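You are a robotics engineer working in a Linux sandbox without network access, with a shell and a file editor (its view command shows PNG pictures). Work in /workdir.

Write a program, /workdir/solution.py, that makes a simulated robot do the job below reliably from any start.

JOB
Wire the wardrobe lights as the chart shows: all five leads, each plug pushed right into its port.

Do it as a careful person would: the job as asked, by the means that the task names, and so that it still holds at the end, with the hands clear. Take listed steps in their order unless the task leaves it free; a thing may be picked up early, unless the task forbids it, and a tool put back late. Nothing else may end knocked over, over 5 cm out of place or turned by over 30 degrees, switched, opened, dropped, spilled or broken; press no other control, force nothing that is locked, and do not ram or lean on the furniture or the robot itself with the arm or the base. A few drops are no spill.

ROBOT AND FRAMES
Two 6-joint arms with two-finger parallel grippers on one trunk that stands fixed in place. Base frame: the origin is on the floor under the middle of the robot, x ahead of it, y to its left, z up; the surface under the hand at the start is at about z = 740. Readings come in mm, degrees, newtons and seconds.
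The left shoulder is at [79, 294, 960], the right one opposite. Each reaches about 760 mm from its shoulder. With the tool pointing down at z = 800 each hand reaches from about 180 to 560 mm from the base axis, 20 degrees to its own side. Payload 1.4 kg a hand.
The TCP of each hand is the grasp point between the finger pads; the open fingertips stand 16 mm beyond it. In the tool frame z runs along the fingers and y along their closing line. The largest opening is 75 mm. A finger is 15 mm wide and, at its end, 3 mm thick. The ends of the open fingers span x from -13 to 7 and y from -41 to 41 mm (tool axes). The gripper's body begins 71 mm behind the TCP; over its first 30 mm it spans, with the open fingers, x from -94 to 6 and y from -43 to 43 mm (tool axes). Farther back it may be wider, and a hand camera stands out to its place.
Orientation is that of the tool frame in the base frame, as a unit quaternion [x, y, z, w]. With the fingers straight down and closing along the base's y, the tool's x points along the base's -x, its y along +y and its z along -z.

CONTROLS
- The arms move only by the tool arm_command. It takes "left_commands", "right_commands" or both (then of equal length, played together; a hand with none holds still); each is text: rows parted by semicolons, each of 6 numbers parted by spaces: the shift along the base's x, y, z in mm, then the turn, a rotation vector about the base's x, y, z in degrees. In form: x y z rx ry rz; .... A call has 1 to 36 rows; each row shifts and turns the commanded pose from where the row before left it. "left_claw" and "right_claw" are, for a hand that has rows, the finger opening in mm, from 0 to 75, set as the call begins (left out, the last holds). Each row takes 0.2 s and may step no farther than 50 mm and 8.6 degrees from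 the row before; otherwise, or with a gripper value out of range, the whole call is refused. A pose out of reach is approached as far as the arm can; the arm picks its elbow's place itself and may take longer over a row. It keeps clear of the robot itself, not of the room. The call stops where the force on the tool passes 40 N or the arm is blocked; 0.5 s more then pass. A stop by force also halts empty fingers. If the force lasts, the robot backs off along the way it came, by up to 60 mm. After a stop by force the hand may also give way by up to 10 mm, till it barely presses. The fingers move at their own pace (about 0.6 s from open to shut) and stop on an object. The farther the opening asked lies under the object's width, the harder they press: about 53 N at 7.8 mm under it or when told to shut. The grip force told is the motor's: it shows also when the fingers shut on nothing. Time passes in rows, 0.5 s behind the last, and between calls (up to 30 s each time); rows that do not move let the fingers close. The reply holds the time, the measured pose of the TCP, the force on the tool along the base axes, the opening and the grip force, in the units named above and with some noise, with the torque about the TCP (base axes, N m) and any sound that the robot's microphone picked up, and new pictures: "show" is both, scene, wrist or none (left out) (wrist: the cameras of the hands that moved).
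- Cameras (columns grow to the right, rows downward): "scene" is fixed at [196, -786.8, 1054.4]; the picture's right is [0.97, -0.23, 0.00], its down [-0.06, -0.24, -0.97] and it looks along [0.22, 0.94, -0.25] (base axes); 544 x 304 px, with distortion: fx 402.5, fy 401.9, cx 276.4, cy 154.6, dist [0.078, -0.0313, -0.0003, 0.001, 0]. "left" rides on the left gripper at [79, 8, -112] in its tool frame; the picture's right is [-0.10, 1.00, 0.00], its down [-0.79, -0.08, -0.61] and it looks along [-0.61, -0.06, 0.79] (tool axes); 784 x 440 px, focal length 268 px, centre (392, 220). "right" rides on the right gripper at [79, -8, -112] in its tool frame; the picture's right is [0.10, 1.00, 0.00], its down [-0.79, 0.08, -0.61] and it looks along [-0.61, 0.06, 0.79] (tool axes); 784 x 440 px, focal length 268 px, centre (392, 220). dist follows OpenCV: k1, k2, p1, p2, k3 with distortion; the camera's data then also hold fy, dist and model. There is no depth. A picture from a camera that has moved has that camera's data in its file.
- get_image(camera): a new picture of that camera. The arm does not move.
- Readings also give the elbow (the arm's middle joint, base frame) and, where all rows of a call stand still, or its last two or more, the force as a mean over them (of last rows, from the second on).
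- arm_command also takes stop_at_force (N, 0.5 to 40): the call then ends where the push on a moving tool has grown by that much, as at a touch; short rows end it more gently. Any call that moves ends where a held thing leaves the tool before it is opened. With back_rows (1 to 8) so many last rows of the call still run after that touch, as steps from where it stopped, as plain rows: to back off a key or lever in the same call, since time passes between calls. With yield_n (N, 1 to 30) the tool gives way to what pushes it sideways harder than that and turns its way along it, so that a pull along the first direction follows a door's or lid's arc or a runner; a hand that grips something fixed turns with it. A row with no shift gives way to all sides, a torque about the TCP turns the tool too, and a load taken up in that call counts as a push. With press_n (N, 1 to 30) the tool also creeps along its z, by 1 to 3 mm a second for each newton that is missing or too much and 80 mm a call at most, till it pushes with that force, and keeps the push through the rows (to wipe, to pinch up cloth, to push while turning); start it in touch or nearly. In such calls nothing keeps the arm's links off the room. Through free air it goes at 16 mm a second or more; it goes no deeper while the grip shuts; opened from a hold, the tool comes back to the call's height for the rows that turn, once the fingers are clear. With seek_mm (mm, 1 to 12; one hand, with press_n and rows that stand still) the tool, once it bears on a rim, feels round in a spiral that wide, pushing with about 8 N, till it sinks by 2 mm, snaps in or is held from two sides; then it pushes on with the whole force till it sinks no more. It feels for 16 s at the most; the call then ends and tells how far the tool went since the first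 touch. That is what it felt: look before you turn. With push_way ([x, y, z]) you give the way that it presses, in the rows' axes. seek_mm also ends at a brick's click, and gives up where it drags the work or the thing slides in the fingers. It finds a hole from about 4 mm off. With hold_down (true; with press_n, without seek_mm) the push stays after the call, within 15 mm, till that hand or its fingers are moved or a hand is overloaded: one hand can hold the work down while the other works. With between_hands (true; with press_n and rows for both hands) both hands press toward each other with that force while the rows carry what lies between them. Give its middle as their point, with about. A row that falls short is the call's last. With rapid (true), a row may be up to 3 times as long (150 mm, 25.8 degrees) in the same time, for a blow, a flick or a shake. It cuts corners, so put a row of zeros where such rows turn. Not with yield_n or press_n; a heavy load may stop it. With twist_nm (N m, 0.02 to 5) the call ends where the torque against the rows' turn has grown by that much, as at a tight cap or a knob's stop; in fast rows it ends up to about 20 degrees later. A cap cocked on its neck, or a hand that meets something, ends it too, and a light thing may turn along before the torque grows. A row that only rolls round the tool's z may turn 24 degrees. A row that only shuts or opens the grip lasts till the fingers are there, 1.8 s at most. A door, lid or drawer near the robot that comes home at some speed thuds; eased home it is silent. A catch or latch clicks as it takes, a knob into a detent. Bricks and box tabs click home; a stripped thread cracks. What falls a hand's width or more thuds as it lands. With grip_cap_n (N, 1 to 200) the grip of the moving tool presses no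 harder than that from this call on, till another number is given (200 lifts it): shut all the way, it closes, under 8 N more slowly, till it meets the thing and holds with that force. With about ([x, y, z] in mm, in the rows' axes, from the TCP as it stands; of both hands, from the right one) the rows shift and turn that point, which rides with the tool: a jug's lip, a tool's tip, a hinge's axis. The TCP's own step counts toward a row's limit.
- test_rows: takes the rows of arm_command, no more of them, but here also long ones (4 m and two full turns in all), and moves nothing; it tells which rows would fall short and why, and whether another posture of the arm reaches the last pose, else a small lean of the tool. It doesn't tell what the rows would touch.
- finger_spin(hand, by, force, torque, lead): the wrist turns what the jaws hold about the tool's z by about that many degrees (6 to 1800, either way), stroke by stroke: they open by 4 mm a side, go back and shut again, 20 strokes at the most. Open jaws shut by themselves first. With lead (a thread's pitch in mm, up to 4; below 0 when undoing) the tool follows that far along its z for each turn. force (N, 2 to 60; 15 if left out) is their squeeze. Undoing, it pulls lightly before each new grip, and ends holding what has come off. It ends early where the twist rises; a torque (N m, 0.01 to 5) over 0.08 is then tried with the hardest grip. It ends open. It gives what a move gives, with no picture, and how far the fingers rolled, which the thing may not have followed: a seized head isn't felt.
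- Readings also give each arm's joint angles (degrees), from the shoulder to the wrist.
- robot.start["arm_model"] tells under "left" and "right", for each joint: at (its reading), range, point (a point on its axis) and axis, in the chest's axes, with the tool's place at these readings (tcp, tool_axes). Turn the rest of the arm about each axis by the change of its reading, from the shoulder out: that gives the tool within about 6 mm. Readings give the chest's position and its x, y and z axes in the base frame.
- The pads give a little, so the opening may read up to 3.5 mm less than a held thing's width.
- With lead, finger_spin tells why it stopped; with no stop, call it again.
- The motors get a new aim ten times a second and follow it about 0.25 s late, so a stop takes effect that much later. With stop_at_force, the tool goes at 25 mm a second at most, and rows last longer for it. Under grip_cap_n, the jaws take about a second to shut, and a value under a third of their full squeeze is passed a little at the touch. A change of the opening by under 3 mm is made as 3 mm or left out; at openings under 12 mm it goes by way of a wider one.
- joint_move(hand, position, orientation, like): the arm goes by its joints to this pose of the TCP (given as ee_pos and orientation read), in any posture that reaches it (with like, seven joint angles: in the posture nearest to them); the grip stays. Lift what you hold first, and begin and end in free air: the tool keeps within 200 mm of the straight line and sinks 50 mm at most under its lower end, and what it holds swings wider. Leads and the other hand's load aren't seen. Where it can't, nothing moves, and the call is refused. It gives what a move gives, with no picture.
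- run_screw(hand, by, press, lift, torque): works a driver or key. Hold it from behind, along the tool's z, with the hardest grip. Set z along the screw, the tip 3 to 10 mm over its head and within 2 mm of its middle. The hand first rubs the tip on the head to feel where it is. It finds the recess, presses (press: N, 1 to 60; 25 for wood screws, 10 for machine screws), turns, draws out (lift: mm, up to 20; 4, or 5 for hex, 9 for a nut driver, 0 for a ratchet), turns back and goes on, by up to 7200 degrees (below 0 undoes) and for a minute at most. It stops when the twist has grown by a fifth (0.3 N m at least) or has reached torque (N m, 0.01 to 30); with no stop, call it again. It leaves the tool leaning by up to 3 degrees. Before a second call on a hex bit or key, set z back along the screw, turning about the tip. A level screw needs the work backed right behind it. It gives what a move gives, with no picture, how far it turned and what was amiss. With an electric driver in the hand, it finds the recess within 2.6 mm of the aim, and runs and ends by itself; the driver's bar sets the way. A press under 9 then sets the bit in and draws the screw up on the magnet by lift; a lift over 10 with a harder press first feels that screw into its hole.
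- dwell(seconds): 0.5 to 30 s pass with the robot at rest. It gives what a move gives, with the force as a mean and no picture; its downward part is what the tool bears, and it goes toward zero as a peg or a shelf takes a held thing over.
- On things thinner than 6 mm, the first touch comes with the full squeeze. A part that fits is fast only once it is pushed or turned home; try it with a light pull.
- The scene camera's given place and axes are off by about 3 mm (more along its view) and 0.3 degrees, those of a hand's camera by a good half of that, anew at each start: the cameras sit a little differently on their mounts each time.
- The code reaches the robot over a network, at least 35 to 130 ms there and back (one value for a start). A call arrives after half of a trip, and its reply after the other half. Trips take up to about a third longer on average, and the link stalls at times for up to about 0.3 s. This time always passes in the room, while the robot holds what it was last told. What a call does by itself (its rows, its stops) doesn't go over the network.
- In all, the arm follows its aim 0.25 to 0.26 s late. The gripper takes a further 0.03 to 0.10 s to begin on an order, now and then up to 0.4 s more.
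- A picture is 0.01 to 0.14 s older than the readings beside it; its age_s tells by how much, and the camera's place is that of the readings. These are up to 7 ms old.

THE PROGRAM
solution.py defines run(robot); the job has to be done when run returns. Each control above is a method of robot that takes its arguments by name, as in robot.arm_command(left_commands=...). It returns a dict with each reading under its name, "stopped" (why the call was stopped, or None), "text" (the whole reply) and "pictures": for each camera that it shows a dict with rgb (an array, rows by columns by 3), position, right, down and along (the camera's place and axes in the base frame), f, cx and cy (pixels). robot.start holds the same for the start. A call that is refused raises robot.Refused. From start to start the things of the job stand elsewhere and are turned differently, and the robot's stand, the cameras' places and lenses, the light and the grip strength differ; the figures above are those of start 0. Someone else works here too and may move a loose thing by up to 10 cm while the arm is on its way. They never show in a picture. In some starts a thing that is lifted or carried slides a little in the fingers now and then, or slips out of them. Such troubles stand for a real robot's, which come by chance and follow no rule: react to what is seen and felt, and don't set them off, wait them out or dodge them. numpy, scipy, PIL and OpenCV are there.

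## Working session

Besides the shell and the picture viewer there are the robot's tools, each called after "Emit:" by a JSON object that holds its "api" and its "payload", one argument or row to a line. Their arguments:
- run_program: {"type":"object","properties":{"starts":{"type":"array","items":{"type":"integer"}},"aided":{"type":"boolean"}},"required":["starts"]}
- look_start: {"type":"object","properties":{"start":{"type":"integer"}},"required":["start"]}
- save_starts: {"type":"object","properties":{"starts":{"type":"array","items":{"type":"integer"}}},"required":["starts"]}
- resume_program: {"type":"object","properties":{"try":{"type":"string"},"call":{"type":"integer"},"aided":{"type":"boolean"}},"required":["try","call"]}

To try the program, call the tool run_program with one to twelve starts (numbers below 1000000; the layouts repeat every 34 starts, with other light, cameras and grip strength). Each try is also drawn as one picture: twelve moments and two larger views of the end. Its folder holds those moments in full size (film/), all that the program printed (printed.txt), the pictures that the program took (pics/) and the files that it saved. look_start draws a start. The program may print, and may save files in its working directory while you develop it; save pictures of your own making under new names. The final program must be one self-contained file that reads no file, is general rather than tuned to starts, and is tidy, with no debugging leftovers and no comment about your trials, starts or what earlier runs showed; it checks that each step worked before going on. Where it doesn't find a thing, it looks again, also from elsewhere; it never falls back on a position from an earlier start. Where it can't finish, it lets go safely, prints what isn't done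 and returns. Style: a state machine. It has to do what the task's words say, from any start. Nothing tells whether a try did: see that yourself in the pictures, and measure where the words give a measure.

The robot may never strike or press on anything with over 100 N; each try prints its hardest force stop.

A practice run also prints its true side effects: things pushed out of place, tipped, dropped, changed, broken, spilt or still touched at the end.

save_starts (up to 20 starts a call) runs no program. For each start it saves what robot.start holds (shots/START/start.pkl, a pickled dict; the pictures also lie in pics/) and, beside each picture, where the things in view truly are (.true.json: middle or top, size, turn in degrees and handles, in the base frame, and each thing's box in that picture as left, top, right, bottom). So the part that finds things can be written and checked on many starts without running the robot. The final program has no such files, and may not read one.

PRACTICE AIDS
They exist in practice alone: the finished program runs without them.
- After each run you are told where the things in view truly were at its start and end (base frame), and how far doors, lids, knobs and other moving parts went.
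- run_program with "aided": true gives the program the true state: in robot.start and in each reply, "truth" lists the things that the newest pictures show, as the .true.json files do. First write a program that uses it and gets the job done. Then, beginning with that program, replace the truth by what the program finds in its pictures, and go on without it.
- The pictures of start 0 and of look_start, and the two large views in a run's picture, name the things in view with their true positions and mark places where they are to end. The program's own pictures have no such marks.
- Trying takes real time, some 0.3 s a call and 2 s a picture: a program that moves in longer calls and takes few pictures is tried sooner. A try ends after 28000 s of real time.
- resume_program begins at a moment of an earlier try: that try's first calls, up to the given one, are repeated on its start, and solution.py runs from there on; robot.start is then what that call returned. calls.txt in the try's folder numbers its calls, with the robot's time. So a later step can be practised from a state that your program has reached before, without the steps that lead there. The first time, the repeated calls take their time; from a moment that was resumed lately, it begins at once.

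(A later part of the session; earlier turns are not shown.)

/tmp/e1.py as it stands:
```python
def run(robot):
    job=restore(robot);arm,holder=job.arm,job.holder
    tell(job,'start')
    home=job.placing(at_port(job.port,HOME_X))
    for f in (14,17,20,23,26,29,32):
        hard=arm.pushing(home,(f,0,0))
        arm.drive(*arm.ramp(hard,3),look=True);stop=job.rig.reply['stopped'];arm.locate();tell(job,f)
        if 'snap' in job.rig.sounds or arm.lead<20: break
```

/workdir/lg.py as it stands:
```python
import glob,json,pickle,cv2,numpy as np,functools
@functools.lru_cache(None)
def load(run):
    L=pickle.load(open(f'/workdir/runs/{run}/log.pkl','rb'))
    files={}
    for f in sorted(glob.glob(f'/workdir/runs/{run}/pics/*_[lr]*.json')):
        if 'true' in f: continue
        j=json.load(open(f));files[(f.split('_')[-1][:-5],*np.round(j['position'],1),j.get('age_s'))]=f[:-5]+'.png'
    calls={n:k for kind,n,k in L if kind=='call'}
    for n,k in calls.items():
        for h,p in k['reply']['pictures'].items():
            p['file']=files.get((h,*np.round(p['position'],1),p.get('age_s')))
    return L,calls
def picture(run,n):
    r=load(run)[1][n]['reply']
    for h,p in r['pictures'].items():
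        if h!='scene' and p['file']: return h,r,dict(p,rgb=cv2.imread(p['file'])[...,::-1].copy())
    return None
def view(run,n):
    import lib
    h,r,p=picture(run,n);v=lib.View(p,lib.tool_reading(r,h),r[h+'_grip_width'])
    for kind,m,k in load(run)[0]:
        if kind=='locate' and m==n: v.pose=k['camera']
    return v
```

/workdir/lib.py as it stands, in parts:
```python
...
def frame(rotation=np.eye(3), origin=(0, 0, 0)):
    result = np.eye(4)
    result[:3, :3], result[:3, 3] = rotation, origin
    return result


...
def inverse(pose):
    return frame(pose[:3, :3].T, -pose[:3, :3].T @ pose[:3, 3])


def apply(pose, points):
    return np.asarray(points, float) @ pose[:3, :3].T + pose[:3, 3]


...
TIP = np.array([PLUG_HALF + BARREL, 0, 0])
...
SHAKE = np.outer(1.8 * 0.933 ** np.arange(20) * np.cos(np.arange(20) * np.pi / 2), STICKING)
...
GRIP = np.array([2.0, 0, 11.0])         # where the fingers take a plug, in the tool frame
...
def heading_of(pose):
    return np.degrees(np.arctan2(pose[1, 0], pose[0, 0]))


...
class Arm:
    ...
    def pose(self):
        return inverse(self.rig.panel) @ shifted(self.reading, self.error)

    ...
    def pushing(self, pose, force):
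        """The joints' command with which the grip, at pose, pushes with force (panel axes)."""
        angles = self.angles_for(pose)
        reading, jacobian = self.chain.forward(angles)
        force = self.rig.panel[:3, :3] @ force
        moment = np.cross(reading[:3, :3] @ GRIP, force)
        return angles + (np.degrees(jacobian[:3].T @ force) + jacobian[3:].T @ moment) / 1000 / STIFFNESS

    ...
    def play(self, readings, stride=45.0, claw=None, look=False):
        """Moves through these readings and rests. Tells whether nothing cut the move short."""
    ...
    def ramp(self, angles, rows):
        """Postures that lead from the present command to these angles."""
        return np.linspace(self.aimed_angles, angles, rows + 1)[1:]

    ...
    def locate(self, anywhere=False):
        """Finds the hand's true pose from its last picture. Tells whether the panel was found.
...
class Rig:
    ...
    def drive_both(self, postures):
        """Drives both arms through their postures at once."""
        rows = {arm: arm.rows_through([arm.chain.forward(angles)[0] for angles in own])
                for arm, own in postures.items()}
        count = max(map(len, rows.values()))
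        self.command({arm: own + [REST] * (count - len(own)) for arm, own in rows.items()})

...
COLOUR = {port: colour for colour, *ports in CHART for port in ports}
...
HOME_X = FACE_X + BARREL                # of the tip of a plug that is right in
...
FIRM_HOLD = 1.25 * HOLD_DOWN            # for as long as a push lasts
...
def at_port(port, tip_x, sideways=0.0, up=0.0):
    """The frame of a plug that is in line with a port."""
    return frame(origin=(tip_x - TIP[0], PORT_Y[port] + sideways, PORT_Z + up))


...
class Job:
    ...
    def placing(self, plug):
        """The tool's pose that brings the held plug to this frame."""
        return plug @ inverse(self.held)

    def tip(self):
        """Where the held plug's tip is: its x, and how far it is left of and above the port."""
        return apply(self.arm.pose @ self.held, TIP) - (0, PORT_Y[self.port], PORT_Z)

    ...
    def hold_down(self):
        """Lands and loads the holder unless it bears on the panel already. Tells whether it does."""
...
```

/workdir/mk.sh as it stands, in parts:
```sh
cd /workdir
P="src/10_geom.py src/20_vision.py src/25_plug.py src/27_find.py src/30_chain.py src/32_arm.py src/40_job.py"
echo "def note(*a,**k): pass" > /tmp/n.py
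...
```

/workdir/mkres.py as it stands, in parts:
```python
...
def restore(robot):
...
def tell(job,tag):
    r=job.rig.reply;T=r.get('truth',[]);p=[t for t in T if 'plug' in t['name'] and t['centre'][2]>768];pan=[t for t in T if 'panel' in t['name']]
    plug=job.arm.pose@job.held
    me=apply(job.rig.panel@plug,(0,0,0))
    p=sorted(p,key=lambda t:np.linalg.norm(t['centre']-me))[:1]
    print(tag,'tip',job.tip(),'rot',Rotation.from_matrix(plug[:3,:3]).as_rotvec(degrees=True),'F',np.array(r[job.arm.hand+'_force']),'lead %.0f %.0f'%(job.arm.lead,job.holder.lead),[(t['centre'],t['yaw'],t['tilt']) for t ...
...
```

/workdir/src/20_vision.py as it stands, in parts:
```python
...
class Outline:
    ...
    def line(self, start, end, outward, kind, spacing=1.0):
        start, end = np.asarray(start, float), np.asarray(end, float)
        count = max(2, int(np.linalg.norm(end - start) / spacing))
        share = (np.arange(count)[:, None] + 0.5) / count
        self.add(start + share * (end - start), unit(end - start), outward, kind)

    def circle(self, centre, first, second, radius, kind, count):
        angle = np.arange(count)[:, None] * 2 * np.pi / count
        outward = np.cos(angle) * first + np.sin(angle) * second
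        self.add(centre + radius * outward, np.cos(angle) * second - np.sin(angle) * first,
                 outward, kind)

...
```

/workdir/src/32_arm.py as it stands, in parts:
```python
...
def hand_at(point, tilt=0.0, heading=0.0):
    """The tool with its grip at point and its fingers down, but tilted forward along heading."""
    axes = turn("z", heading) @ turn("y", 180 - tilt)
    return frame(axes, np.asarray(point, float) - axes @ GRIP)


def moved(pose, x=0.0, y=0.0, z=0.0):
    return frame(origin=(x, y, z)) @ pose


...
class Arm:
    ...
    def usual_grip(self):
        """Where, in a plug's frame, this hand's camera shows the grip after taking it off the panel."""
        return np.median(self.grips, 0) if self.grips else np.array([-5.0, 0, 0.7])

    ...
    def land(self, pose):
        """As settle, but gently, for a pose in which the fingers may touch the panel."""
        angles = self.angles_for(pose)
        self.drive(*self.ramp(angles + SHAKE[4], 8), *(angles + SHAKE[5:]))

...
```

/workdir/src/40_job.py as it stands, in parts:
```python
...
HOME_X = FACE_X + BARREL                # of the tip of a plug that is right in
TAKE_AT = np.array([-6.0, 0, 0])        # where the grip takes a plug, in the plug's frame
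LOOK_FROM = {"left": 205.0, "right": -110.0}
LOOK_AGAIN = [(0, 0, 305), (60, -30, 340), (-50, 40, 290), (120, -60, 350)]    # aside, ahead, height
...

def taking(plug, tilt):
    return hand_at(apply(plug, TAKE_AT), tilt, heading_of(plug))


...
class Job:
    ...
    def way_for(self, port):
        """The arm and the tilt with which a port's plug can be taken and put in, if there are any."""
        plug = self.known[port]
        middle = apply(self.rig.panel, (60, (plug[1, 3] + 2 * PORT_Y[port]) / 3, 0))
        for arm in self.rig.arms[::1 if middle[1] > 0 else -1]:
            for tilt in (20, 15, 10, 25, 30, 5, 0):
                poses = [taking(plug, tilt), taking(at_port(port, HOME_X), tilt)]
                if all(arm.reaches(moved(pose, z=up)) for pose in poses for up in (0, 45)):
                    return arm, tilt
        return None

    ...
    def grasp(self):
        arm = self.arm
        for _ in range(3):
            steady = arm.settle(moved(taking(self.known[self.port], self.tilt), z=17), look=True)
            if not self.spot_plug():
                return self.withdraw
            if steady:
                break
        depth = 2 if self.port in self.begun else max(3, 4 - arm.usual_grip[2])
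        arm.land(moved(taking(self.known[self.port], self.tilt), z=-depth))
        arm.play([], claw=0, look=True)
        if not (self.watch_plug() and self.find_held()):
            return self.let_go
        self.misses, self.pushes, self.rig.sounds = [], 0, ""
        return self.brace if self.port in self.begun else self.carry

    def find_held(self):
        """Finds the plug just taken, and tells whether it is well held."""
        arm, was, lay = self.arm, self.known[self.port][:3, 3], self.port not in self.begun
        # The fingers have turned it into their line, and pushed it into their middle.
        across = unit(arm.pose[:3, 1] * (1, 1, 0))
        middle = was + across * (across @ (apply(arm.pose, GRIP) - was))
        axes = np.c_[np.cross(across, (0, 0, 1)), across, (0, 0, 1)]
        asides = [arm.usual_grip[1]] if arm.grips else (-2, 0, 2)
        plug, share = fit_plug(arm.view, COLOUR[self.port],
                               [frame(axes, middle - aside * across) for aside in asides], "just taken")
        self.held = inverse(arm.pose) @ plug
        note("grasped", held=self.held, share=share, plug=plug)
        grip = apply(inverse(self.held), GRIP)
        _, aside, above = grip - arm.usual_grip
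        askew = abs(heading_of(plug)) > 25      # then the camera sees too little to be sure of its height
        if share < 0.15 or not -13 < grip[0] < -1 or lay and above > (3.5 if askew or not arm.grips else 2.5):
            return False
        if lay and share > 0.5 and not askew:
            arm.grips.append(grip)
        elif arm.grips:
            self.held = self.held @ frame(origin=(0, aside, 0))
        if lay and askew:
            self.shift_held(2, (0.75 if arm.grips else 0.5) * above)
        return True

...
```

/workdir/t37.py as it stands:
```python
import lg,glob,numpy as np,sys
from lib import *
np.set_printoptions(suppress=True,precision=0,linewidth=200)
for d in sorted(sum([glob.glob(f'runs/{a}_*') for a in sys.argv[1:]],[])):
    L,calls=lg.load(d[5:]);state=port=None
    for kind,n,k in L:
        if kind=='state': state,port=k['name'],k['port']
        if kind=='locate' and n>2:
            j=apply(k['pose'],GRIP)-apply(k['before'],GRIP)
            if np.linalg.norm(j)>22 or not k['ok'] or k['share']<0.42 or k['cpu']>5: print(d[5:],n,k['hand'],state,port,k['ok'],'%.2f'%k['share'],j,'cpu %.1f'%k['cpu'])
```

Emit:
{"api": "resume_program", "payload": {
  "try": "021_start20406",
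  "call": 15,
  "aided": true
}}

```text
start 20406: the program ran to its end; ended at 61 s after 4 calls; force stops 0; side effects: lit panel is still touched; lit white1 lead a is still touched; picture: runs/022_start20406/film.png
truly, at the start (base frame, mm): red light lead middle [355.0, 263.0, 758.0]; red barrel plug middle [433.0, 301.0, 760.0], turned -91.0 degrees; red barrel plug middle [432.0, 221.0, 760.0], turned -91.0 degrees; black light lead middle [352.0, 143.0, 758.0]; black barrel plug middle [431.0, 181.0, 760.0], turned -91.0 degrees; black barrel plug middle [429.0, 101.0, 760.0], turned -91.0 degrees; white light lead middle [321.0, -2.0, 757.0]; white barrel plug middle [428.0, 58.0, 760.0], turned -91.0 degrees; white barrel plug middle [425.0, -66.0, 760.0], turned -91.0 degrees; white light lead middle [318.0, -172.0, 757.0]; white barrel plug middle [424.0, -112.0, 760.0], turned -91.0 degrees; white barrel plug middle [422.0, -236.0, 760.0], turned -91.0 degrees; white light lead middle [314.0, -342.0, 757.0]; white barrel plug middle [421.0, -282.0, 760.0], turned -91.0 degrees; white barrel plug middle [418.0, -406.0, 760.0], turned -91.0 degrees; wardrobe light panel middle [395.0, -63.0, 763.0], turned -91.0 degrees
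truly, at the end (base frame, mm): red light lead middle [355.0, 263.0, 758.0]; red barrel plug middle [433.0, 301.0, 760.0], turned -91.0 degrees; red barrel plug middle [432.0, 221.0, 760.0], turned -91.0 degrees; black light lead middle [352.0, 143.0, 758.0]; black barrel plug middle [431.0, 181.0, 760.0], turned -91.0 degrees; black barrel plug middle [429.0, 101.0, 760.0], turned -91.0 degrees; white light lead middle [342.0, -44.0, 761.0]; white barrel plug middle [468.0, -25.0, 774.0], turned -91.0 degrees; white barrel plug middle [424.0, -69.0, 761.0], turned -73.0 degrees; white light lead middle [318.0, -172.0, 757.0]; white barrel plug middle [424.0, -112.0, 760.0], turned -91.0 degrees; white barrel plug middle [422.0, -236.0, 760.0], turned -91.0 degrees; white light lead middle [314.0, -342.0, 757.0]; white barrel plug middle [421.0, -282.0, 760.0], turned -91.0 degrees; wardrobe light panel middle [395.0, -63.0, 763.0], turned -91.0 degrees; wiring chart middle [710.0, -57.0, 873.0], turned -91.0 degrees
start tip [94.   0.5 -0. ] rot [-0.   0.1  0.3] F [-12.4   2.4  -2.8] lead 72 86 [([466.0, -25.0, 773.0], -91.0, 90)] [395.0]  
14 tip [95.2  0.6 -0. ] rot [-0.2  0.8  0.2] F [-15.6   1.7  -2.3] lead 99 86 [([467.0, -25.0, 773.0], -91.0, 89)] [395.0]  
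17 tip [96.6  0.5 -0.3] rot [-0.3  0.9  0.2] F [-18.4   1.8  -2.8] lead 119 86 [([469.0, -25.0, 773.0], -91.0, 89)] [395.0]  
20 tip [96.6  0.4  0. ] rot [-0.9  1.4  0.3] F [-2.1 -0.7 -0.5] lead 1 0 [([468.0, -25.0, 774.0], -91.0, 89)] [395.0]
```

```bash
cd /workdir && cat > /tmp/e0.py <<'P'
def shove(job,force,spin=(0,0,0),shake=0,wig=0,holdn=1):
    arm,holder=job.arm,job.holder
    job.hold_down()
    goal=at_port(job.port,HOME_X)
    def about(s):
        piv=frame(origin=apply(goal,TIP)-(5,0,0))
        return job.placing(piv@frame(Rotation.from_rotvec(s,degrees=True).as_matrix())@inverse(piv)@goal)
    home=about(np.array(spin,float))
    hard,easy=arm.pushing(home,force),arm.pushing(job.placing(goal),(3,0,0))
    top=[hard]*holdn
    if shake: top=list(hard+shake*SHAKE[:holdn])
    if wig: top=[arm.pushing(about(np.array(spin)+wig*np.array([0,np.cos(a),np.sin(a)])),force) for a in np.arange(holdn)*np.pi/4]
    pressed=holder.pushing(job.braced_at,FIRM_HOLD)
    rising=np.linspace(holder.aimed_angles,pressed,6)
    job.rig.drive_both({arm:[*arm.ramp(hard,8),*top,*np.linspace(top[-1],easy,7)[1:]],holder:[*rising[1:],*[pressed]*(4+holdn),*rising[::-1]]})
    stop=job.rig.reply['stopped']
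    arm.play([],look=True);arm.locate();tell(job,str((force,spin,shake,wig,holdn,(stop or '')[:50])))
    return 'snap' in job.rig.sounds
P
cat /tmp/e0.py - > /tmp/e1.py <<'P'
def run(robot):
    job=restore(robot)
    for kw in [dict(force=(22,0,0)),dict(force=(22,0,0),spin=(0,-1.5,0)),dict(force=(22,0,0),spin=(0,1.5,0)),dict(force=(22,0,0),spin=(0,0,1.5)),dict(force=(22,0,0),spin=(0,0,-1.5)),dict(force=(22,0,0),shake=1,holdn=8),dict(force=(22,0,0),wig=2,holdn=8),dict(force=(28,0,0)),dict(force=(32,0,0))]:
        if shove(job,**kw): break
P
python3 mkres.py 021_start20406 15 /tmp/e1.py && python3 -c "import solution"
```

```text
SPLITTER 1 left
```

Emit:
{"api": "resume_program", "payload": {
  "try": "021_start20406",
  "call": 15,
  "aided": true
}}

```text
start 20406: the program ran to its end; ended at 105 s after 18 calls; force stops 0; side effects: lit panel is still touched; lit white1 lead a is still touched; picture: runs/023_start20406/film.png
truly, at the start (base frame, mm): red light lead middle [355.0, 263.0, 758.0]; red barrel plug middle [433.0, 301.0, 760.0], turned -91.0 degrees; red barrel plug middle [432.0, 221.0, 760.0], turned -91.0 degrees; black light lead middle [352.0, 143.0, 758.0]; black barrel plug middle [431.0, 181.0, 760.0], turned -91.0 degrees; black barrel plug middle [429.0, 101.0, 760.0], turned -91.0 degrees; white light lead middle [321.0, -2.0, 757.0]; white barrel plug middle [428.0, 58.0, 760.0], turned -91.0 degrees; white barrel plug middle [425.0, -66.0, 760.0], turned -91.0 degrees; white light lead middle [318.0, -172.0, 757.0]; white barrel plug middle [424.0, -112.0, 760.0], turned -91.0 degrees; white barrel plug middle [422.0, -236.0, 760.0], turned -91.0 degrees; white light lead middle [314.0, -342.0, 757.0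]; white barrel plug middle [421.0, -282.0, 760.0], turned -91.0 degrees; white barrel plug middle [418.0, -406.0, 760.0], turned -91.0 degrees; wardrobe light panel middle [395.0, -63.0, 763.0], turned -91.0 degrees
truly, at the end (base frame, mm): red light lead middle [368.0, 264.0, 758.0]; red barrel plug middle [447.0, 301.0, 761.0], turned -92.0 degrees; red barrel plug middle [444.0, 221.0, 761.0], turned -92.0 degrees; black light lead middle [363.0, 143.0, 758.0]; black barrel plug middle [442.0, 181.0, 761.0], turned -92.0 degrees; black barrel plug middle [439.0, 101.0, 761.0], turned -92.0 degrees; white light lead middle [353.0, -44.0, 761.0]; white barrel plug middle [480.0, -26.0, 774.0], turned -91.0 degrees; white barrel plug middle [433.0, -69.0, 761.0], turned -72.0 degrees; white light lead middle [325.0, -170.0, 757.0]; white barrel plug middle [432.0, -112.0, 760.0], turned -92.0 degrees; white barrel plug middle [428.0, -236.0, 760.0], turned -92.0 degrees; white light lead middle [318.0, -340.0, 757.0]; white barrel plug middle [426.0, -282.0, 760.0], turned -92.0 degrees; wardrobe light panel middle [405.0, -63.0, 763.0], turned -92.0 degrees; wiring chart middle [710.0, -57.0, 873.0], turned -91.0 degrees
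((22, 0, 0), (0, 0, 0), 0, 0, 1, '') tip [96.9  0.5  0.3] rot [0.  0.6 0.1] F [-4.   0.6 -0.5] lead 25 86 [([469.0, -25.0, 773.0], -91.0, 89)] [395.0]  
((22, 0, 0), (0, -1.5, 0), 0, 0, 1, '') tip [97.   0.4  0. ] rot [-0.1  0.5  0.3] F [-4.1  1.1 -0.6] lead 23 86 [([469.0, -25.0, 773.0], -91.0, 90)] [395.0]  
((22, 0, 0), (0, 1.5, 0), 0, 0, 1, '') tip [96.7  0.5  0.2] rot [ 0.1  1.1 -0. ] F [-0.5 -2.4  0.1] lead 23 86 [([469.0, -25.0, 773.0], -91.0, 89)] [395.0]  
((22, 0, 0), (0, 0, 1.5), 0, 0, 1, '') tip [96.8  0.6  0.3] rot [-0.   1.1  0.2] F [-2.3 -1.4  0.1] lead 23 85 [([469.0, -25.0, 773.0], -91.0, 89)] [395.0]  
((22, 0, 0), (0, 0, -1.5), 0, 0, 1, '') tip [96.8  0.5  0.1] rot [ 0.   0.9 -0.1] F [ 0.  -2.4  0.7] lead 23 85 [([469.0, -25.0, 773.0], -91.0, 89)] [395.0]  
((22, 0, 0), (0, 0, 0), 1, 0, 8, '') tip [96.8  0.5  0.1] rot [-0.3  0.9  0.2] F [-5.2  2.3 -1. ] lead 23 85 [([469.0, -25.0, 773.0], -91.0, 89)] [395.0]  
((22, 0, 0), (0, 0, 0), 0, 2, 8, '') tip [96.6  0.6  0.1] rot [-0.5  1.2 -0.3] F [-2.9 -0.1 -0.1] lead 23 85 [([469.0, -25.0, 774.0], -91.0, 88)] [395.0]  
((28, 0, 0), (0, 0, 0), 0, 0, 1, '') tip [96.8  0.6  0.1] rot [-0.7  1.3  0.3] F [-5.2  2.  -1.7] lead 23 85 [([469.0, -25.0, 774.0], -91.0, 88)] [395.0]  
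((32, 0, 0), (0, 0, 0), 0, 0, 1, '') tip [97.6  0.5  1.5] rot [-1.4 -0.7  1.6] F [-2.7  0.8 -1.9] lead 13 87 [([480.0, -26.0, 774.0], -91.0, 87)] [405.0]
```

```bash
cd /workdir && cat > t40.py <<'P'
# where the hand was at the end of its pushes
import lg,glob,numpy as np,sys,pickle
from lib import *
np.set_printoptions(suppress=True,precision=1,linewidth=200)
A=[]
for d in sorted(sum([glob.glob(f'runs/{a}_*') for a in sys.argv[1:]],[])):
    L,calls=lg.load(d[5:]);state=port=None;Z={'left':[],'right':[]};B=[]
    for kind,n,k in L:
        if kind=='state': state,port=k['name'],k['port']
        if kind=='locate' and state in('push','grasp'): pose,hand=k['pose'],k['hand']
        if kind=='grasped':
            g=apply(inverse(k['held']),GRIP)
            if k['plug'][2,3]<8 and k['share']>.5 and abs(heading_of(k['plug']))<25: Z[hand].append(g[2])
            pushes=0
        if kind=='watch' and state=='push': pushes+=1;tip=k['tip']
        if kind=='released' and pushes:
            B.append([d[5:],port,hand,n,'snap' in k['sounds'],pushes,k['tip'][0],tip[0],apply(pose,GRIP)[0],apply(pose,GRIP)[2],np.degrees(np.arcsin(pose[0,2])),g[0],g[2]])
    for b in B: A.append(b+[np.median(Z[b[2]]) if Z[b[2]] else 0])
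pickle.dump(A,open('A.pkl','wb'))
print('R tip Gx Gz tilt gx gz usual')
for a in A:
    if not a[4] or a[6]<98.6: print(*a[:6],np.array(a[6:]))
import matplotlib
P
python3 t40.py 014 015 017 018 019 020 021 2>&1 | grep -v -E "Traceback|File|import matpl|Module"
```

```text
R tip Gx Gz tilt gx gz usual
014_start15 LIGHT 2 right 219 False 1 [94.5 93.9 67.4 22.6 20.1 -4.   2.2  1.8]
014_start23 LIGHT 1 right 131 False 3 [93.4 96.7 66.8 21.1 21.2 -7.5  0.6  0.9]
014_start29 SPLITTER 1 left 26 False 3 [93.7 96.5 69.  21.7 18.7 -5.1  3.2  2.4]
014_start29 SPLITTER 3 right 264 True 1 [98.5 99.9 72.8 17.8 19.8 -4.6  1.4  1.8]
015_start1 SWITCH IN left 274 False 3 [97.7 98.7 71.4 20.1 20.8 -4.8  2.9  2.5]
015_start1 SWITCH IN left 291 True 1 [98.3 98.6 68.5 14.1 20.  -7.6 -3.   2.5]
015_start16 SPLITTER 3 right 248 False 3 [98.6 94.2 65.  26.1 18.8 -6.8  3.4 -1.8]
015_start17 SWITCH OUT left 284 False 1 [93.1 94.2 65.8 19.  20.  -5.9 -1.8 -1.1]
017_start17 SWITCH OUT left 61 True 1 [98.5 99.2 69.2 14.5 20.6 -3.7 -5.  -2.1]
017_start29 SPLITTER 2 right 152 False 3 [94.  95.7 67.9 20.9 18.8 -5.3  0.9  0.9]
017_start29 SPLITTER 3 right 210 True 1 [98.3 98.6 73.1 17.7 20.1 -3.1  0.7  0.9]
018_start1038 SPLITTER IN left 42 True 1 [98.4 99.9 72.5 14.1 20.6 -4.8 -2.4 -2.5]
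018_start4102 SWITCH OUT left 64 True 1 [98.3 98.7 69.7 17.  20.5 -3.6 -2.7  0. ]
018_start4102 SPLITTER 2 right 147 True 1 [97.7 96.6 70.8 18.6 20.1 -3.3  1.   1.1]
018_start4102 LIGHT 3 right 173 False 3 [97.4 97.3 72.3 19.5 20.3 -2.5  2.4  1.1]
018_start6145 SWITCH OUT left 62 True 1 [98.4 98.7 68.8 16.6 19.4 -5.4 -1.9 -0.7]
018_start7166 SPLITTER IN left 47 False 3 [92.6 89.9 62.3 19.4 18.3 -3.5 -1.  -1.8]
018_start7166 SPLITTER IN left 65 True 1 [97.6 97.8 68.5 15.3 19.2 -6.7 -1.7 -1.8]
019_start9208 SPLITTER 3 right 199 False 3 [97.4 98.3 71.4 16.5 20.2 -4.5  0.2  0.7]
020_start12340 SPLITTER 1 left 23 True 2 [98.5 98.6 70.5 17.2 19.8 -5.6  0.4  0.3]
020_start12340 SPLITTER IN left 44 True 1 [98.3 99.3 70.9 16.6 20.7 -5.8  0.2  0.3]
021_start20406 SPLITTER 1 left 24 False 3 [97.4 96.7 70.2 20.  19.7 -4.1  2.7  2.7]
021_start20406 SPLITTER IN left 69 False 3 [96.  96.3 70.  19.5 19.8 -3.8  2.7  2.7]
021_start20406 SPLITTER IN left 87 True 1 [97.8 97.5 67.7 13.3 19.8 -7.3 -3.4  2.7]
021_start20406 DRIVER OUT left 132 False 3 [96.8 95.9 70.8 20.7 20.9 -2.6  2.4  2.7]
021_start20406 DRIVER OUT left 153 False 3 [97.8 98.1 67.4 13.4 20.3 -8.2 -4.1  2.7]
021_start20406 SWITCH IN left 177 False 3 [98.6 97.5 71.  21.7 21.5 -3.9  2.7  2.7]
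021_start21461 SPLITTER 1 left 25 False 3 [98.2 98.  73.1 19.  20.3 -2.4  1.   1. ]
021_start21461 SWITCH IN left 124 True 1 [98.3 98.1 72.5 18.  20.5 -3.1  1.   1. ]
```

```bash
cd /workdir && cat > t41.py <<'P'
import pickle,numpy as np,cv2
A=pickle.load(open('A.pkl','rb'))
im=np.full((620,1300,3),255,np.uint8)
for k,(col,lo,hi,name) in enumerate([(13,-5,5,'usual z'),(9,10,24,'Gz')]):
    ox=60+k*640
    f=lambda u,x:(int(ox+(u-lo)/(hi-lo)*560),int(580-(x-63)/14*560))
    for x in range(64,78,2): cv2.line(im,f(lo,x),f(hi,x),(220,)*3);cv2.putText(im,str(x),(ox-30,f(lo,x)[1]),0,.5,(0,0,0))
    for u in range(lo,hi+1,2): cv2.line(im,f(u,63),f(u,77),(220,)*3);cv2.putText(im,str(u),(f(u,63)[0]-8,605),0,.5,(0,0,0))
    cv2.putText(im,name,(ox+250,15),0,.5,(0,0,0))
    for a in A:
        c=(0,0,255) if not a[4] else (0,160,255) if a[6]<99 else (0,150,0)
        cv2.circle(im,f(a[col],a[8]),4 if c[1]!=150 else 2,c,-1)
cv2.imwrite('v/a.png',im)
g=np.array([a[11] for a in A]);print(np.percentile(g,[0,2,10,50,90,98,100]))
P
python3 t41.py
```

```text
[-9.28503282 -8.08374005 -6.76276338 -5.082567   -3.63674592 -2.49611066
 -1.6350245 ]
```

View /workdir/v/a.png

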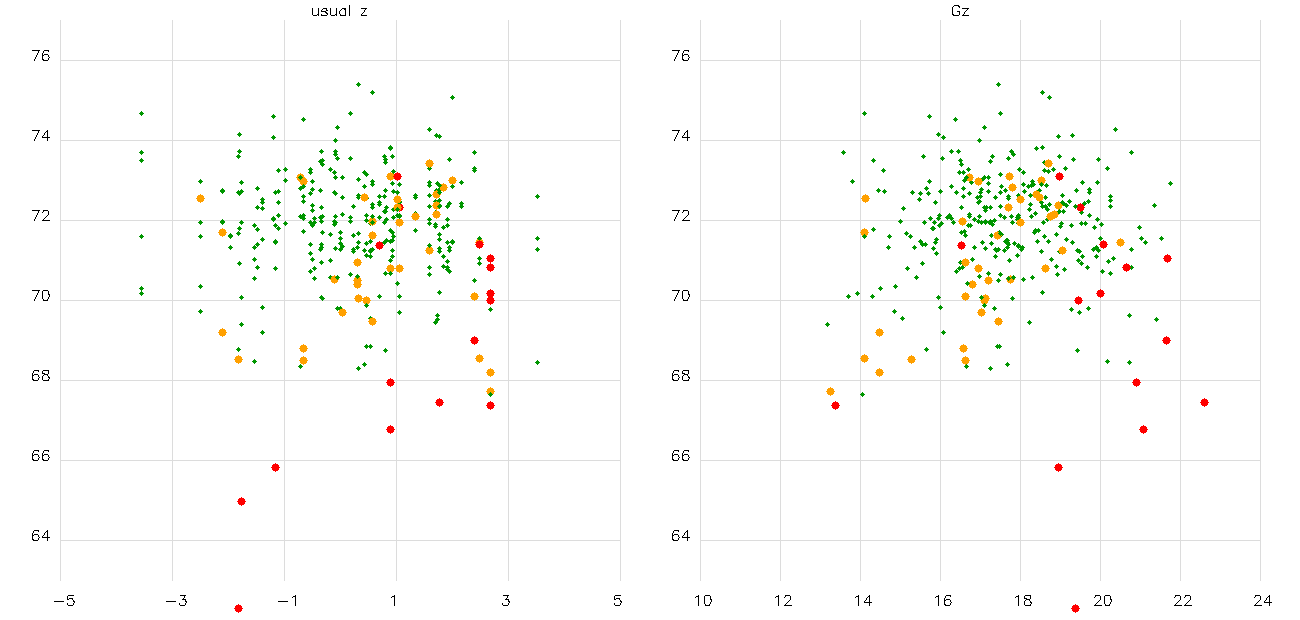

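```bash
cd /workdir && python3 - <<'P'
import pickle,numpy as np
np.set_printoptions(suppress=True,precision=1,linewidth=200)
A=pickle.load(open('A.pkl','rb'))
for a in A:
    if abs(a[10]-20)>3: print(*a[:6],np.array(a[6:]))
for col,sel in (('black',('SWITCH OUT','SPLITTER IN')),): pass
P
cat > t42.py <<'P'
import lg,glob,numpy as np,sys
from lib import *
A={}
for d in sorted(sum([glob.glob(f'runs/{a}_*') for a in sys.argv[1:]],[])):
    L,calls=lg.load(d[5:])
    for kind,n,k in L:
        if kind=='state': port=k['port']
        if kind=='grasped' and k['plug'][2,3]<8: A.setdefault(COLOUR[port]+('x' if port=='SWITCH OUT' else ''),[]).append((apply(inverse(k['held']),GRIP)[0],k['share']))
for c,a in A.items():
    a=np.array(a);print(c,[(lo,int(m.sum()),round(float(a[m,1].mean()),2),round(float(a[m,1].min()),2)) for lo in (-12,-10,-8,-6,-4) for m in [(a[:,0]>=lo)&(a[:,0]<lo+2)] if m.any()])
P
python3 t42.py 018 019 020 021
```

```text
014_start23 SPLITTER 3 right 211 True 1 [ 99.6 100.4  73.8  18.6  25.2  -4.1   1.3   0.9]
white [(-10, 3, 0.69, 0.61), (-8, 22, 0.83, 0.57), (-6, 70, 0.83, 0.58), (-4, 24, 0.84, 0.71)]
black [(-10, 1, 0.4, 0.4), (-8, 3, 0.46, 0.38), (-6, 11, 0.59, 0.28), (-4, 6, 0.61, 0.26)]
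blackx [(-8, 5, 0.55, 0.37), (-6, 11, 0.53, 0.16), (-4, 4, 0.61, 0.56)]
red [(-10, 1, 0.49, 0.49), (-8, 2, 0.65, 0.65), (-6, 26, 0.7, 0.52), (-4, 11, 0.71, 0.61)]
```

```bash
cd /workdir && cat > t43.py <<'P'
import lg,glob,numpy as np,sys
from lib import *
np.set_printoptions(suppress=True,precision=1,linewidth=200)
A={}
for d in sorted(sum([glob.glob(f'runs/{a}_*') for a in sys.argv[1:]],[])):
    L,calls=lg.load(d[5:])
    for kind,n,k in L:
        if kind=='state': port=k['port']
        if kind=='spot': was=k['plug']
        if kind=='grasped' and k['plug'][2,3]<8:
            A.setdefault(COLOUR[port]+('x' if port=='SWITCH OUT' else ''),[]).append((apply(inverse(was),k['plug'][:3,3])[0],k['share']))
            if k['share']<0.4: print(d[5:],n,port,np.array(A[COLOUR[port]+('x' if port=='SWITCH OUT' else '')][-1])*(1,100))
for c,a in A.items():
    a=np.array(a);print(c,len(a),a[:,0].mean().round(2),a[:,0].std().round(2),np.percentile(a[:,0],[0,5,95,100]))
P
python3 t43.py 018 019 020 021
```

```text
018_start1038 30 SPLITTER IN [ 1.  28.4]
018_start1038 50 SWITCH OUT [ 1.5 15.8]
018_start5124 29 SPLITTER IN [ 0.4 37.7]
018_start7166 30 SPLITTER IN [-0.2 26.4]
020_start13395 29 SPLITTER IN [ 1.9 39.6]
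020_start17583 49 SWITCH OUT [ 1.6 36.6]
021_start21461 72 SWITCH OUT [ 1.4 38.7]
white 119 0.71 0.73 [-0.3 -0.1  1.9  4. ]
black 21 0.61 0.54 [-0.3 -0.2  1.4  1.9]
blackx 20 0.33 0.92 [-1.3 -1.2  1.5  1.6]
red 40 0.53 0.62 [-0.3 -0.2  1.5  2.4]
```

```bash
cd /workdir && python3 - <<'P'
def sub(p,a,b):
    s=open(p).read();assert s.count(a)==1,(p,a,s.count(a));open(p,'w').write(s.replace(a,b))
J='src/40_job.py'
sub(J,'''TAKE_AT = np.array([-6.0, 0, 0])        # where the grip takes a plug, in the plug's frame
''','')
sub(J,'''def taking(plug, tilt):
    return hand_at(apply(plug, TAKE_AT), tilt, heading_of(plug))
''','''def setback(tilt):
    """How far behind its middle to take a plug, for the fingers' sloping front to clear the housing."""
    return 9 + 0.35 * (20 - tilt)


def taking(plug, tilt):
    return hand_at(apply(plug, (-setback(tilt), 0, 0)), tilt, heading_of(plug))
''')
sub(J,"for tilt in (20, 15, 10, 25, 30, 5, 0):","for tilt in (20, 25, 15, 30, 10, 5, 0):")
sub(J,'''        depth = 2 if self.port in self.begun else max(3, 4 - arm.usual_grip[2])
        arm.land(moved(taking(self.known[self.port], self.tilt), z=-depth))
''','''        # A lying plug is taken with the fingertips on the panel.
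        height = arm.usual_grip[2] if self.port in self.begun else min(-3, arm.usual_grip[2] - 4)
        arm.land(moved(taking(self.known[self.port], self.tilt), z=height))
''')
sub(J,'''        if share < 0.15 or not -13 < grip[0] < -1 or lay and above > (3.5 if askew or not arm.grips else 2.5):
            return False
''','''        too_high = lay and above > (3.5 if askew or not arm.grips else 2.5)
        if share < 0.1 or too_high or abs(grip[0] + setback(self.tilt)) > 5:
            return False
''')
sub('src/32_arm.py',"np.array([-5.0, 0, 0.7])","np.array([-8.0, 0, 0.7])")
P
sh mk.sh "LIMIT=11;MAXCALLS=500" && python3 -c "import solution"
```

```text
(no output)
```

Emit:
{"api": "run_program", "payload": {
  "starts": [20406,15472],
  "aided": true
}}

```text
start 20406: the program ran to its end; ended at 709 s after 213 calls; force stops 0; side effects: none; picture: runs/024_start20406/film.png
truly, at the start (base frame, mm): red light lead middle [355.0, 263.0, 758.0]; red barrel plug middle [433.0, 301.0, 760.0], turned -91.0 degrees; red barrel plug middle [432.0, 221.0, 760.0], turned -91.0 degrees; black light lead middle [352.0, 143.0, 758.0]; black barrel plug middle [431.0, 181.0, 760.0], turned -91.0 degrees; black barrel plug middle [429.0, 101.0, 760.0], turned -91.0 degrees; white light lead middle [321.0, -2.0, 757.0]; white barrel plug middle [428.0, 58.0, 760.0], turned -91.0 degrees; white barrel plug middle [425.0, -66.0, 760.0], turned -91.0 degrees; white light lead middle [318.0, -172.0, 757.0]; white barrel plug middle [424.0, -112.0, 760.0], turned -91.0 degrees; white barrel plug middle [422.0, -236.0, 760.0], turned -91.0 degrees; white light lead middle [314.0, -342.0, 757.0]; white barrel plug middle [421.0, -282.0, 760.0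], turned -91.0 degrees; white barrel plug middle [418.0, -406.0, 760.0], turned -91.0 degrees; wardrobe light panel middle [395.0, -63.0, 763.0], turned -91.0 degrees
truly, at the end (base frame, mm): red light lead middle [401.0, 207.0, 764.0]; red barrel plug middle [478.0, 255.0, 773.0], turned -91.0 degrees; red barrel plug middle [475.0, 155.0, 773.0], turned -92.0 degrees; black light lead middle [398.0, 67.0, 764.0]; black barrel plug middle [475.0, 115.0, 773.0], turned -91.0 degrees; black barrel plug middle [472.0, 15.0, 773.0], turned -92.0 degrees; white light lead middle [369.0, -114.0, 763.0]; white barrel plug middle [472.0, -25.0, 773.0], turned -91.0 degrees; white barrel plug middle [468.0, -205.0, 773.0], turned -92.0 degrees; white light lead middle [376.0, -178.0, 762.0]; white barrel plug middle [471.0, -65.0, 773.0], turned -91.0 degrees; white barrel plug middle [466.0, -300.0, 773.0], turned -91.0 degrees; white light lead middle [389.0, -248.0, 766.0]; white barrel plug middle [470.0, -105.0, 773.0], turned -90.0 degrees; white barrel plug middle [464.0, -394.0, 773.0], turned -93.0 degrees; wardrobe light panel middle [396.0, -63.0, 763.0], turned -91.0 degrees
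All five leads are plugged in.

start 15472: the program ran to its end; ended at 715 s after 207 calls; force stops 0; side effects: none; picture: runs/024_start15472/film.png
truly, at the start (base frame, mm): red light lead middle [298.0, 292.0, 758.0]; red barrel plug middle [375.0, 333.0, 760.0], turned -89.0 degrees; red barrel plug middle [376.0, 253.0, 760.0], turned -89.0 degrees; black light lead middle [299.0, 172.0, 758.0]; black barrel plug middle [376.0, 213.0, 760.0], turned -89.0 degrees; black barrel plug middle [377.0, 133.0, 760.0], turned -89.0 degrees; white light lead middle [273.0, 27.0, 757.0]; white barrel plug middle [378.0, 90.0, 760.0], turned -89.0 degrees; white barrel plug middle [379.0, -34.0, 760.0], turned -89.0 degrees; white light lead middle [275.0, -143.0, 757.0]; white barrel plug middle [380.0, -80.0, 760.0], turned -89.0 degrees; white barrel plug middle [382.0, -204.0, 760.0], turned -89.0 degrees; white light lead middle [277.0, -313.0, 757.0]; white barrel plug middle [382.0, -250.0, 760.0], turned -89.0 degrees; white barrel plug middle [384.0, -374.0, 760.0], turned -89.0 degrees; wardrobe light panel middle [349.0, -32.0, 763.0], turned -89.0 degrees
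truly, at the end (base frame, mm): red light lead middle [345.0, 238.0, 765.0]; red barrel plug middle [420.0, 289.0, 773.0], turned -89.0 degrees; red barrel plug middle [422.0, 189.0, 773.0], turned -90.0 degrees; black light lead middle [347.0, 98.0, 764.0]; black barrel plug middle [422.0, 149.0, 773.0], turned -89.0 degrees; black barrel plug middle [424.0, 49.0, 773.0], turned -90.0 degrees; white light lead middle [324.0, -83.0, 763.0]; white barrel plug middle [424.0, 9.0, 773.0], turned -89.0 degrees; white barrel plug middle [427.0, -171.0, 773.0], turned -90.0 degrees; white light lead middle [334.0, -145.0, 762.0]; white barrel plug middle [425.0, -31.0, 773.0], turned -89.0 degrees; white barrel plug middle [428.0, -266.0, 773.0], turned -89.0 degrees; white light lead middle [350.0, -216.0, 767.0]; white barrel plug middle [425.0, -71.0, 773.0], turned -89.0 degrees; white barrel plug middle [429.0, -361.0, 773.0], turned -91.0 degrees; wardrobe light panel middle [350.0, -32.0, 763.0], turned -89.0 degrees
All five leads are plugged in.
```

```bash
cd /workdir && python3 sm.py 024_start20406 024_start15472 | cut -c1-260; python3 t36.py 024; python3 t37.py 024 | awk '{print $2,$3,$4,$(NF-6),$(NF-5),$(NF-4),$(NF-3),$(NF-2)}' | tr '\n' ';'
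```

```text
##### 024_start20406
 |S
3 SPLITTER 1: l g(-7.0 -0.1 2.6)0.89 h0 e(84.2 0.4 -0.2) e(93.9 0.4 0.1) 'snap' p(99.4 0.3 0.5) R(99.7 0.2 0.0)0.91 B(-20 -140)(6 2 16) |S
25 SPLITTER IN: l g(-6.1 0.0 2.9)0.81 h-0 e(83.8 1.0 0.2) e(94.2 -0.3 -0.6) 'snap' p(99.1 -0.2 -0.2) R(98.4 -0.0 0.0)0.81 B(20 -100)(3 -0 14) |S
46 SWITCH OUT: l g(-7.1 0.4 2.8)0.79 h43 shz0.0 e(84.4 -0.9 0.3) e(92.4 -0.2 -0.7) 'snap' p(99.0 0.3 -0.8) R(98.7 0.0 -0.0)0.87 B(-20 20)(3 -0 15) |S
66 DRIVER OUT: l g(-6.3 -0.3 2.1)0.72 h-0 e(83.4 -0.8 0.8) e(93.0 0.0 0.1) 'snap' p(98.6 0.1 -0.0) R(99.1 0.2 -0.0)0.78 B(-50 170)(6 -0 15) |S
86 SWITCH IN: l g(-6.9 0.1 2.4)0.75 h9 e(84.2 -0.7 -0.2) e(94.6 -0.5 -0.6) p(99.3 -0.3 -0.7) p(99.2 -0.3 -0.6) 'snap' p(99.6 -0.2 -0.0) R(98.3 0.2 -0.1)0.80 B(-20 40)(3 0 14) |S
110 LIGHT 1: r g(-10.6 0.0 -1.4)0.61 h18 e(83.9 -1.6 -0.3) e(93.3 -0.2 -0.0) 'snap' p(99.9 -0.7 1.8) R(100.2 -0.0 0.1)0.84 B(-40 50)(5 -1 16) |S
131 SPLITTER 2: r g(-9.3 -0.1 -3.1)0.59 h1 e(84.8 -2.3 -1.9) e(93.3 0.2 -0.1) 'snap' p(99.1 0.2 0.8) R(99.6 -0.0 0.2)0.90 B(-40 180)(6 -0 15) |S
152 LIGHT 3: r g(-8.5 -0.3 -2.7)0.81 h0 e(84.3 0.2 0.6) e(94.5 -0.2 -0.1) 'snap' p(100.7 -0.1 1.8) R(100.8 -0.0 0.0)0.91 B(-50 -170)(2 3 11) REACH@169withdraw |S
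173 SPLITTER 3: r g(-7.6 0.0 -3.5)0.70 h-3 e(83.0 -1.8 -0.6) e(93.4 -0.5 -0.6) 'snap' p(100.1 -0.1 -0.5) R(99.1 -0.4 0.2)0.88 B(0 130)(-0 2 18) |S
193 LIGHT 2: r g(-6.1 -0.2 -3.4)0.77 h-14 e(85.7 2.0 2.0) e(93.5 0.5 0.6) 'snap' p(99.0 0.4 0.7) R(99.6 -0.2 0.4)0.90 B(-40 -90)(3 2 14) |S <FINISH@213>
real 1477
##### 024_start15472
 |S
3 SPLITTER 1: l g(-8.9 0.4 -0.8)0.89 h-0 e(84.4 -0.2 -1.0) e(94.4 0.4 0.2) 'snap' p(99.8 0.4 1.0) R(100.1 0.1 0.0)0.88 B(60 -150)(6 2 16) |S
24 SPLITTER IN: l g(-8.3 0.7 -0.3)0.57 h-0 e(83.8 0.1 -0.4) e(93.6 0.1 0.0) 'snap' p(99.5 0.1 0.4) R(100.0 0.0 0.0)0.77 B(60 -100)(4 1 15) |S
45 SWITCH OUT: l g(-4.7 1.1 -2.4)0.69 h43 shz-1.4 e(84.8 -0.6 2.1) e(93.5 -0.3 0.4) 'snap' p(99.5 0.0 1.5) R(99.5 -0.2 -0.0)0.81 B(50 -20)(4 -0 16) |S
65 DRIVER OUT: l g(-7.7 0.7 -0.8)0.61 h0 e(83.5 -1.3 0.4) e(93.5 -0.1 1.1) 'snap' p(99.0 -0.0 2.0) R(99.9 0.4 -0.1)0.66 B(10 150)(4 -1 13) |S
85 SWITCH IN: l g(-7.9 0.6 -0.5)0.72 h8 e(82.8 0.8 -1.1) e(92.5 -0.1 0.3) 'snap' p(99.3 -0.2 0.5) R(99.8 0.0 -0.0)0.78 B(-10 30)(6 -0 15) |S
105 LIGHT 1: r g(-9.4 -0.4 -1.4)0.63 h19 e(83.1 -1.3 -0.2) e(93.1 -0.1 0.4) 'snap' p(98.8 0.0 1.8) R(100.1 0.1 -0.0)0.90 B(-50 70)(4 -0 14) |S
126 SPLITTER 2: r g(-8.3 -0.6 -1.6)0.77 h0 e(82.9 -1.8 -0.9) e(93.7 0.6 -0.5) 'snap' p(99.3 0.2 0.1) R(99.4 -0.1 0.1)0.92 B(0 200)(5 1 15) |S
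147 LIGHT 3: r g(-8.1 -0.3 -0.6)0.74 h0 e(83.7 1.8 -0.1) e(93.5 -0.6 -0.9) 'snap' p(100.3 -0.3 1.1) R(100.7 0.1 0.0)0.90 B(0 -110)(4 2 15) |S
167 SPLITTER 3: r g(-5.1 -0.4 -1.5)0.88 h-3 e(85.2 -1.7 0.2) e(93.5 -0.1 0.2) 'snap' p(99.4 0.3 0.4) R(99.6 0.0 0.2)0.88 B(60 140)(5 -1 13) |S
187 LIGHT 2: r g(-8.4 -0.3 -1.7)0.73 h-14 e(84.2 -1.7 -0.4) e(92.8 0.3 0.3) 'snap' p(98.6 0.3 0.6) R(99.8 -0.1 0.1)0.92 B(-30 -50)(4 -1 15) |S <FINISH@207>
real 1540
35 left enter True 0.45 [-0. -0. -0.];112 left brace True 0.48 [-0. 1. 1.];133 left brace True 0.42 [2. 0. 3.];173 left brace True 0.44 [-1. -1. 2.];117 left brace 0.45 [ 3. 5. -4.];179 left brace 0.47 [ 2. 4. -3.];
```

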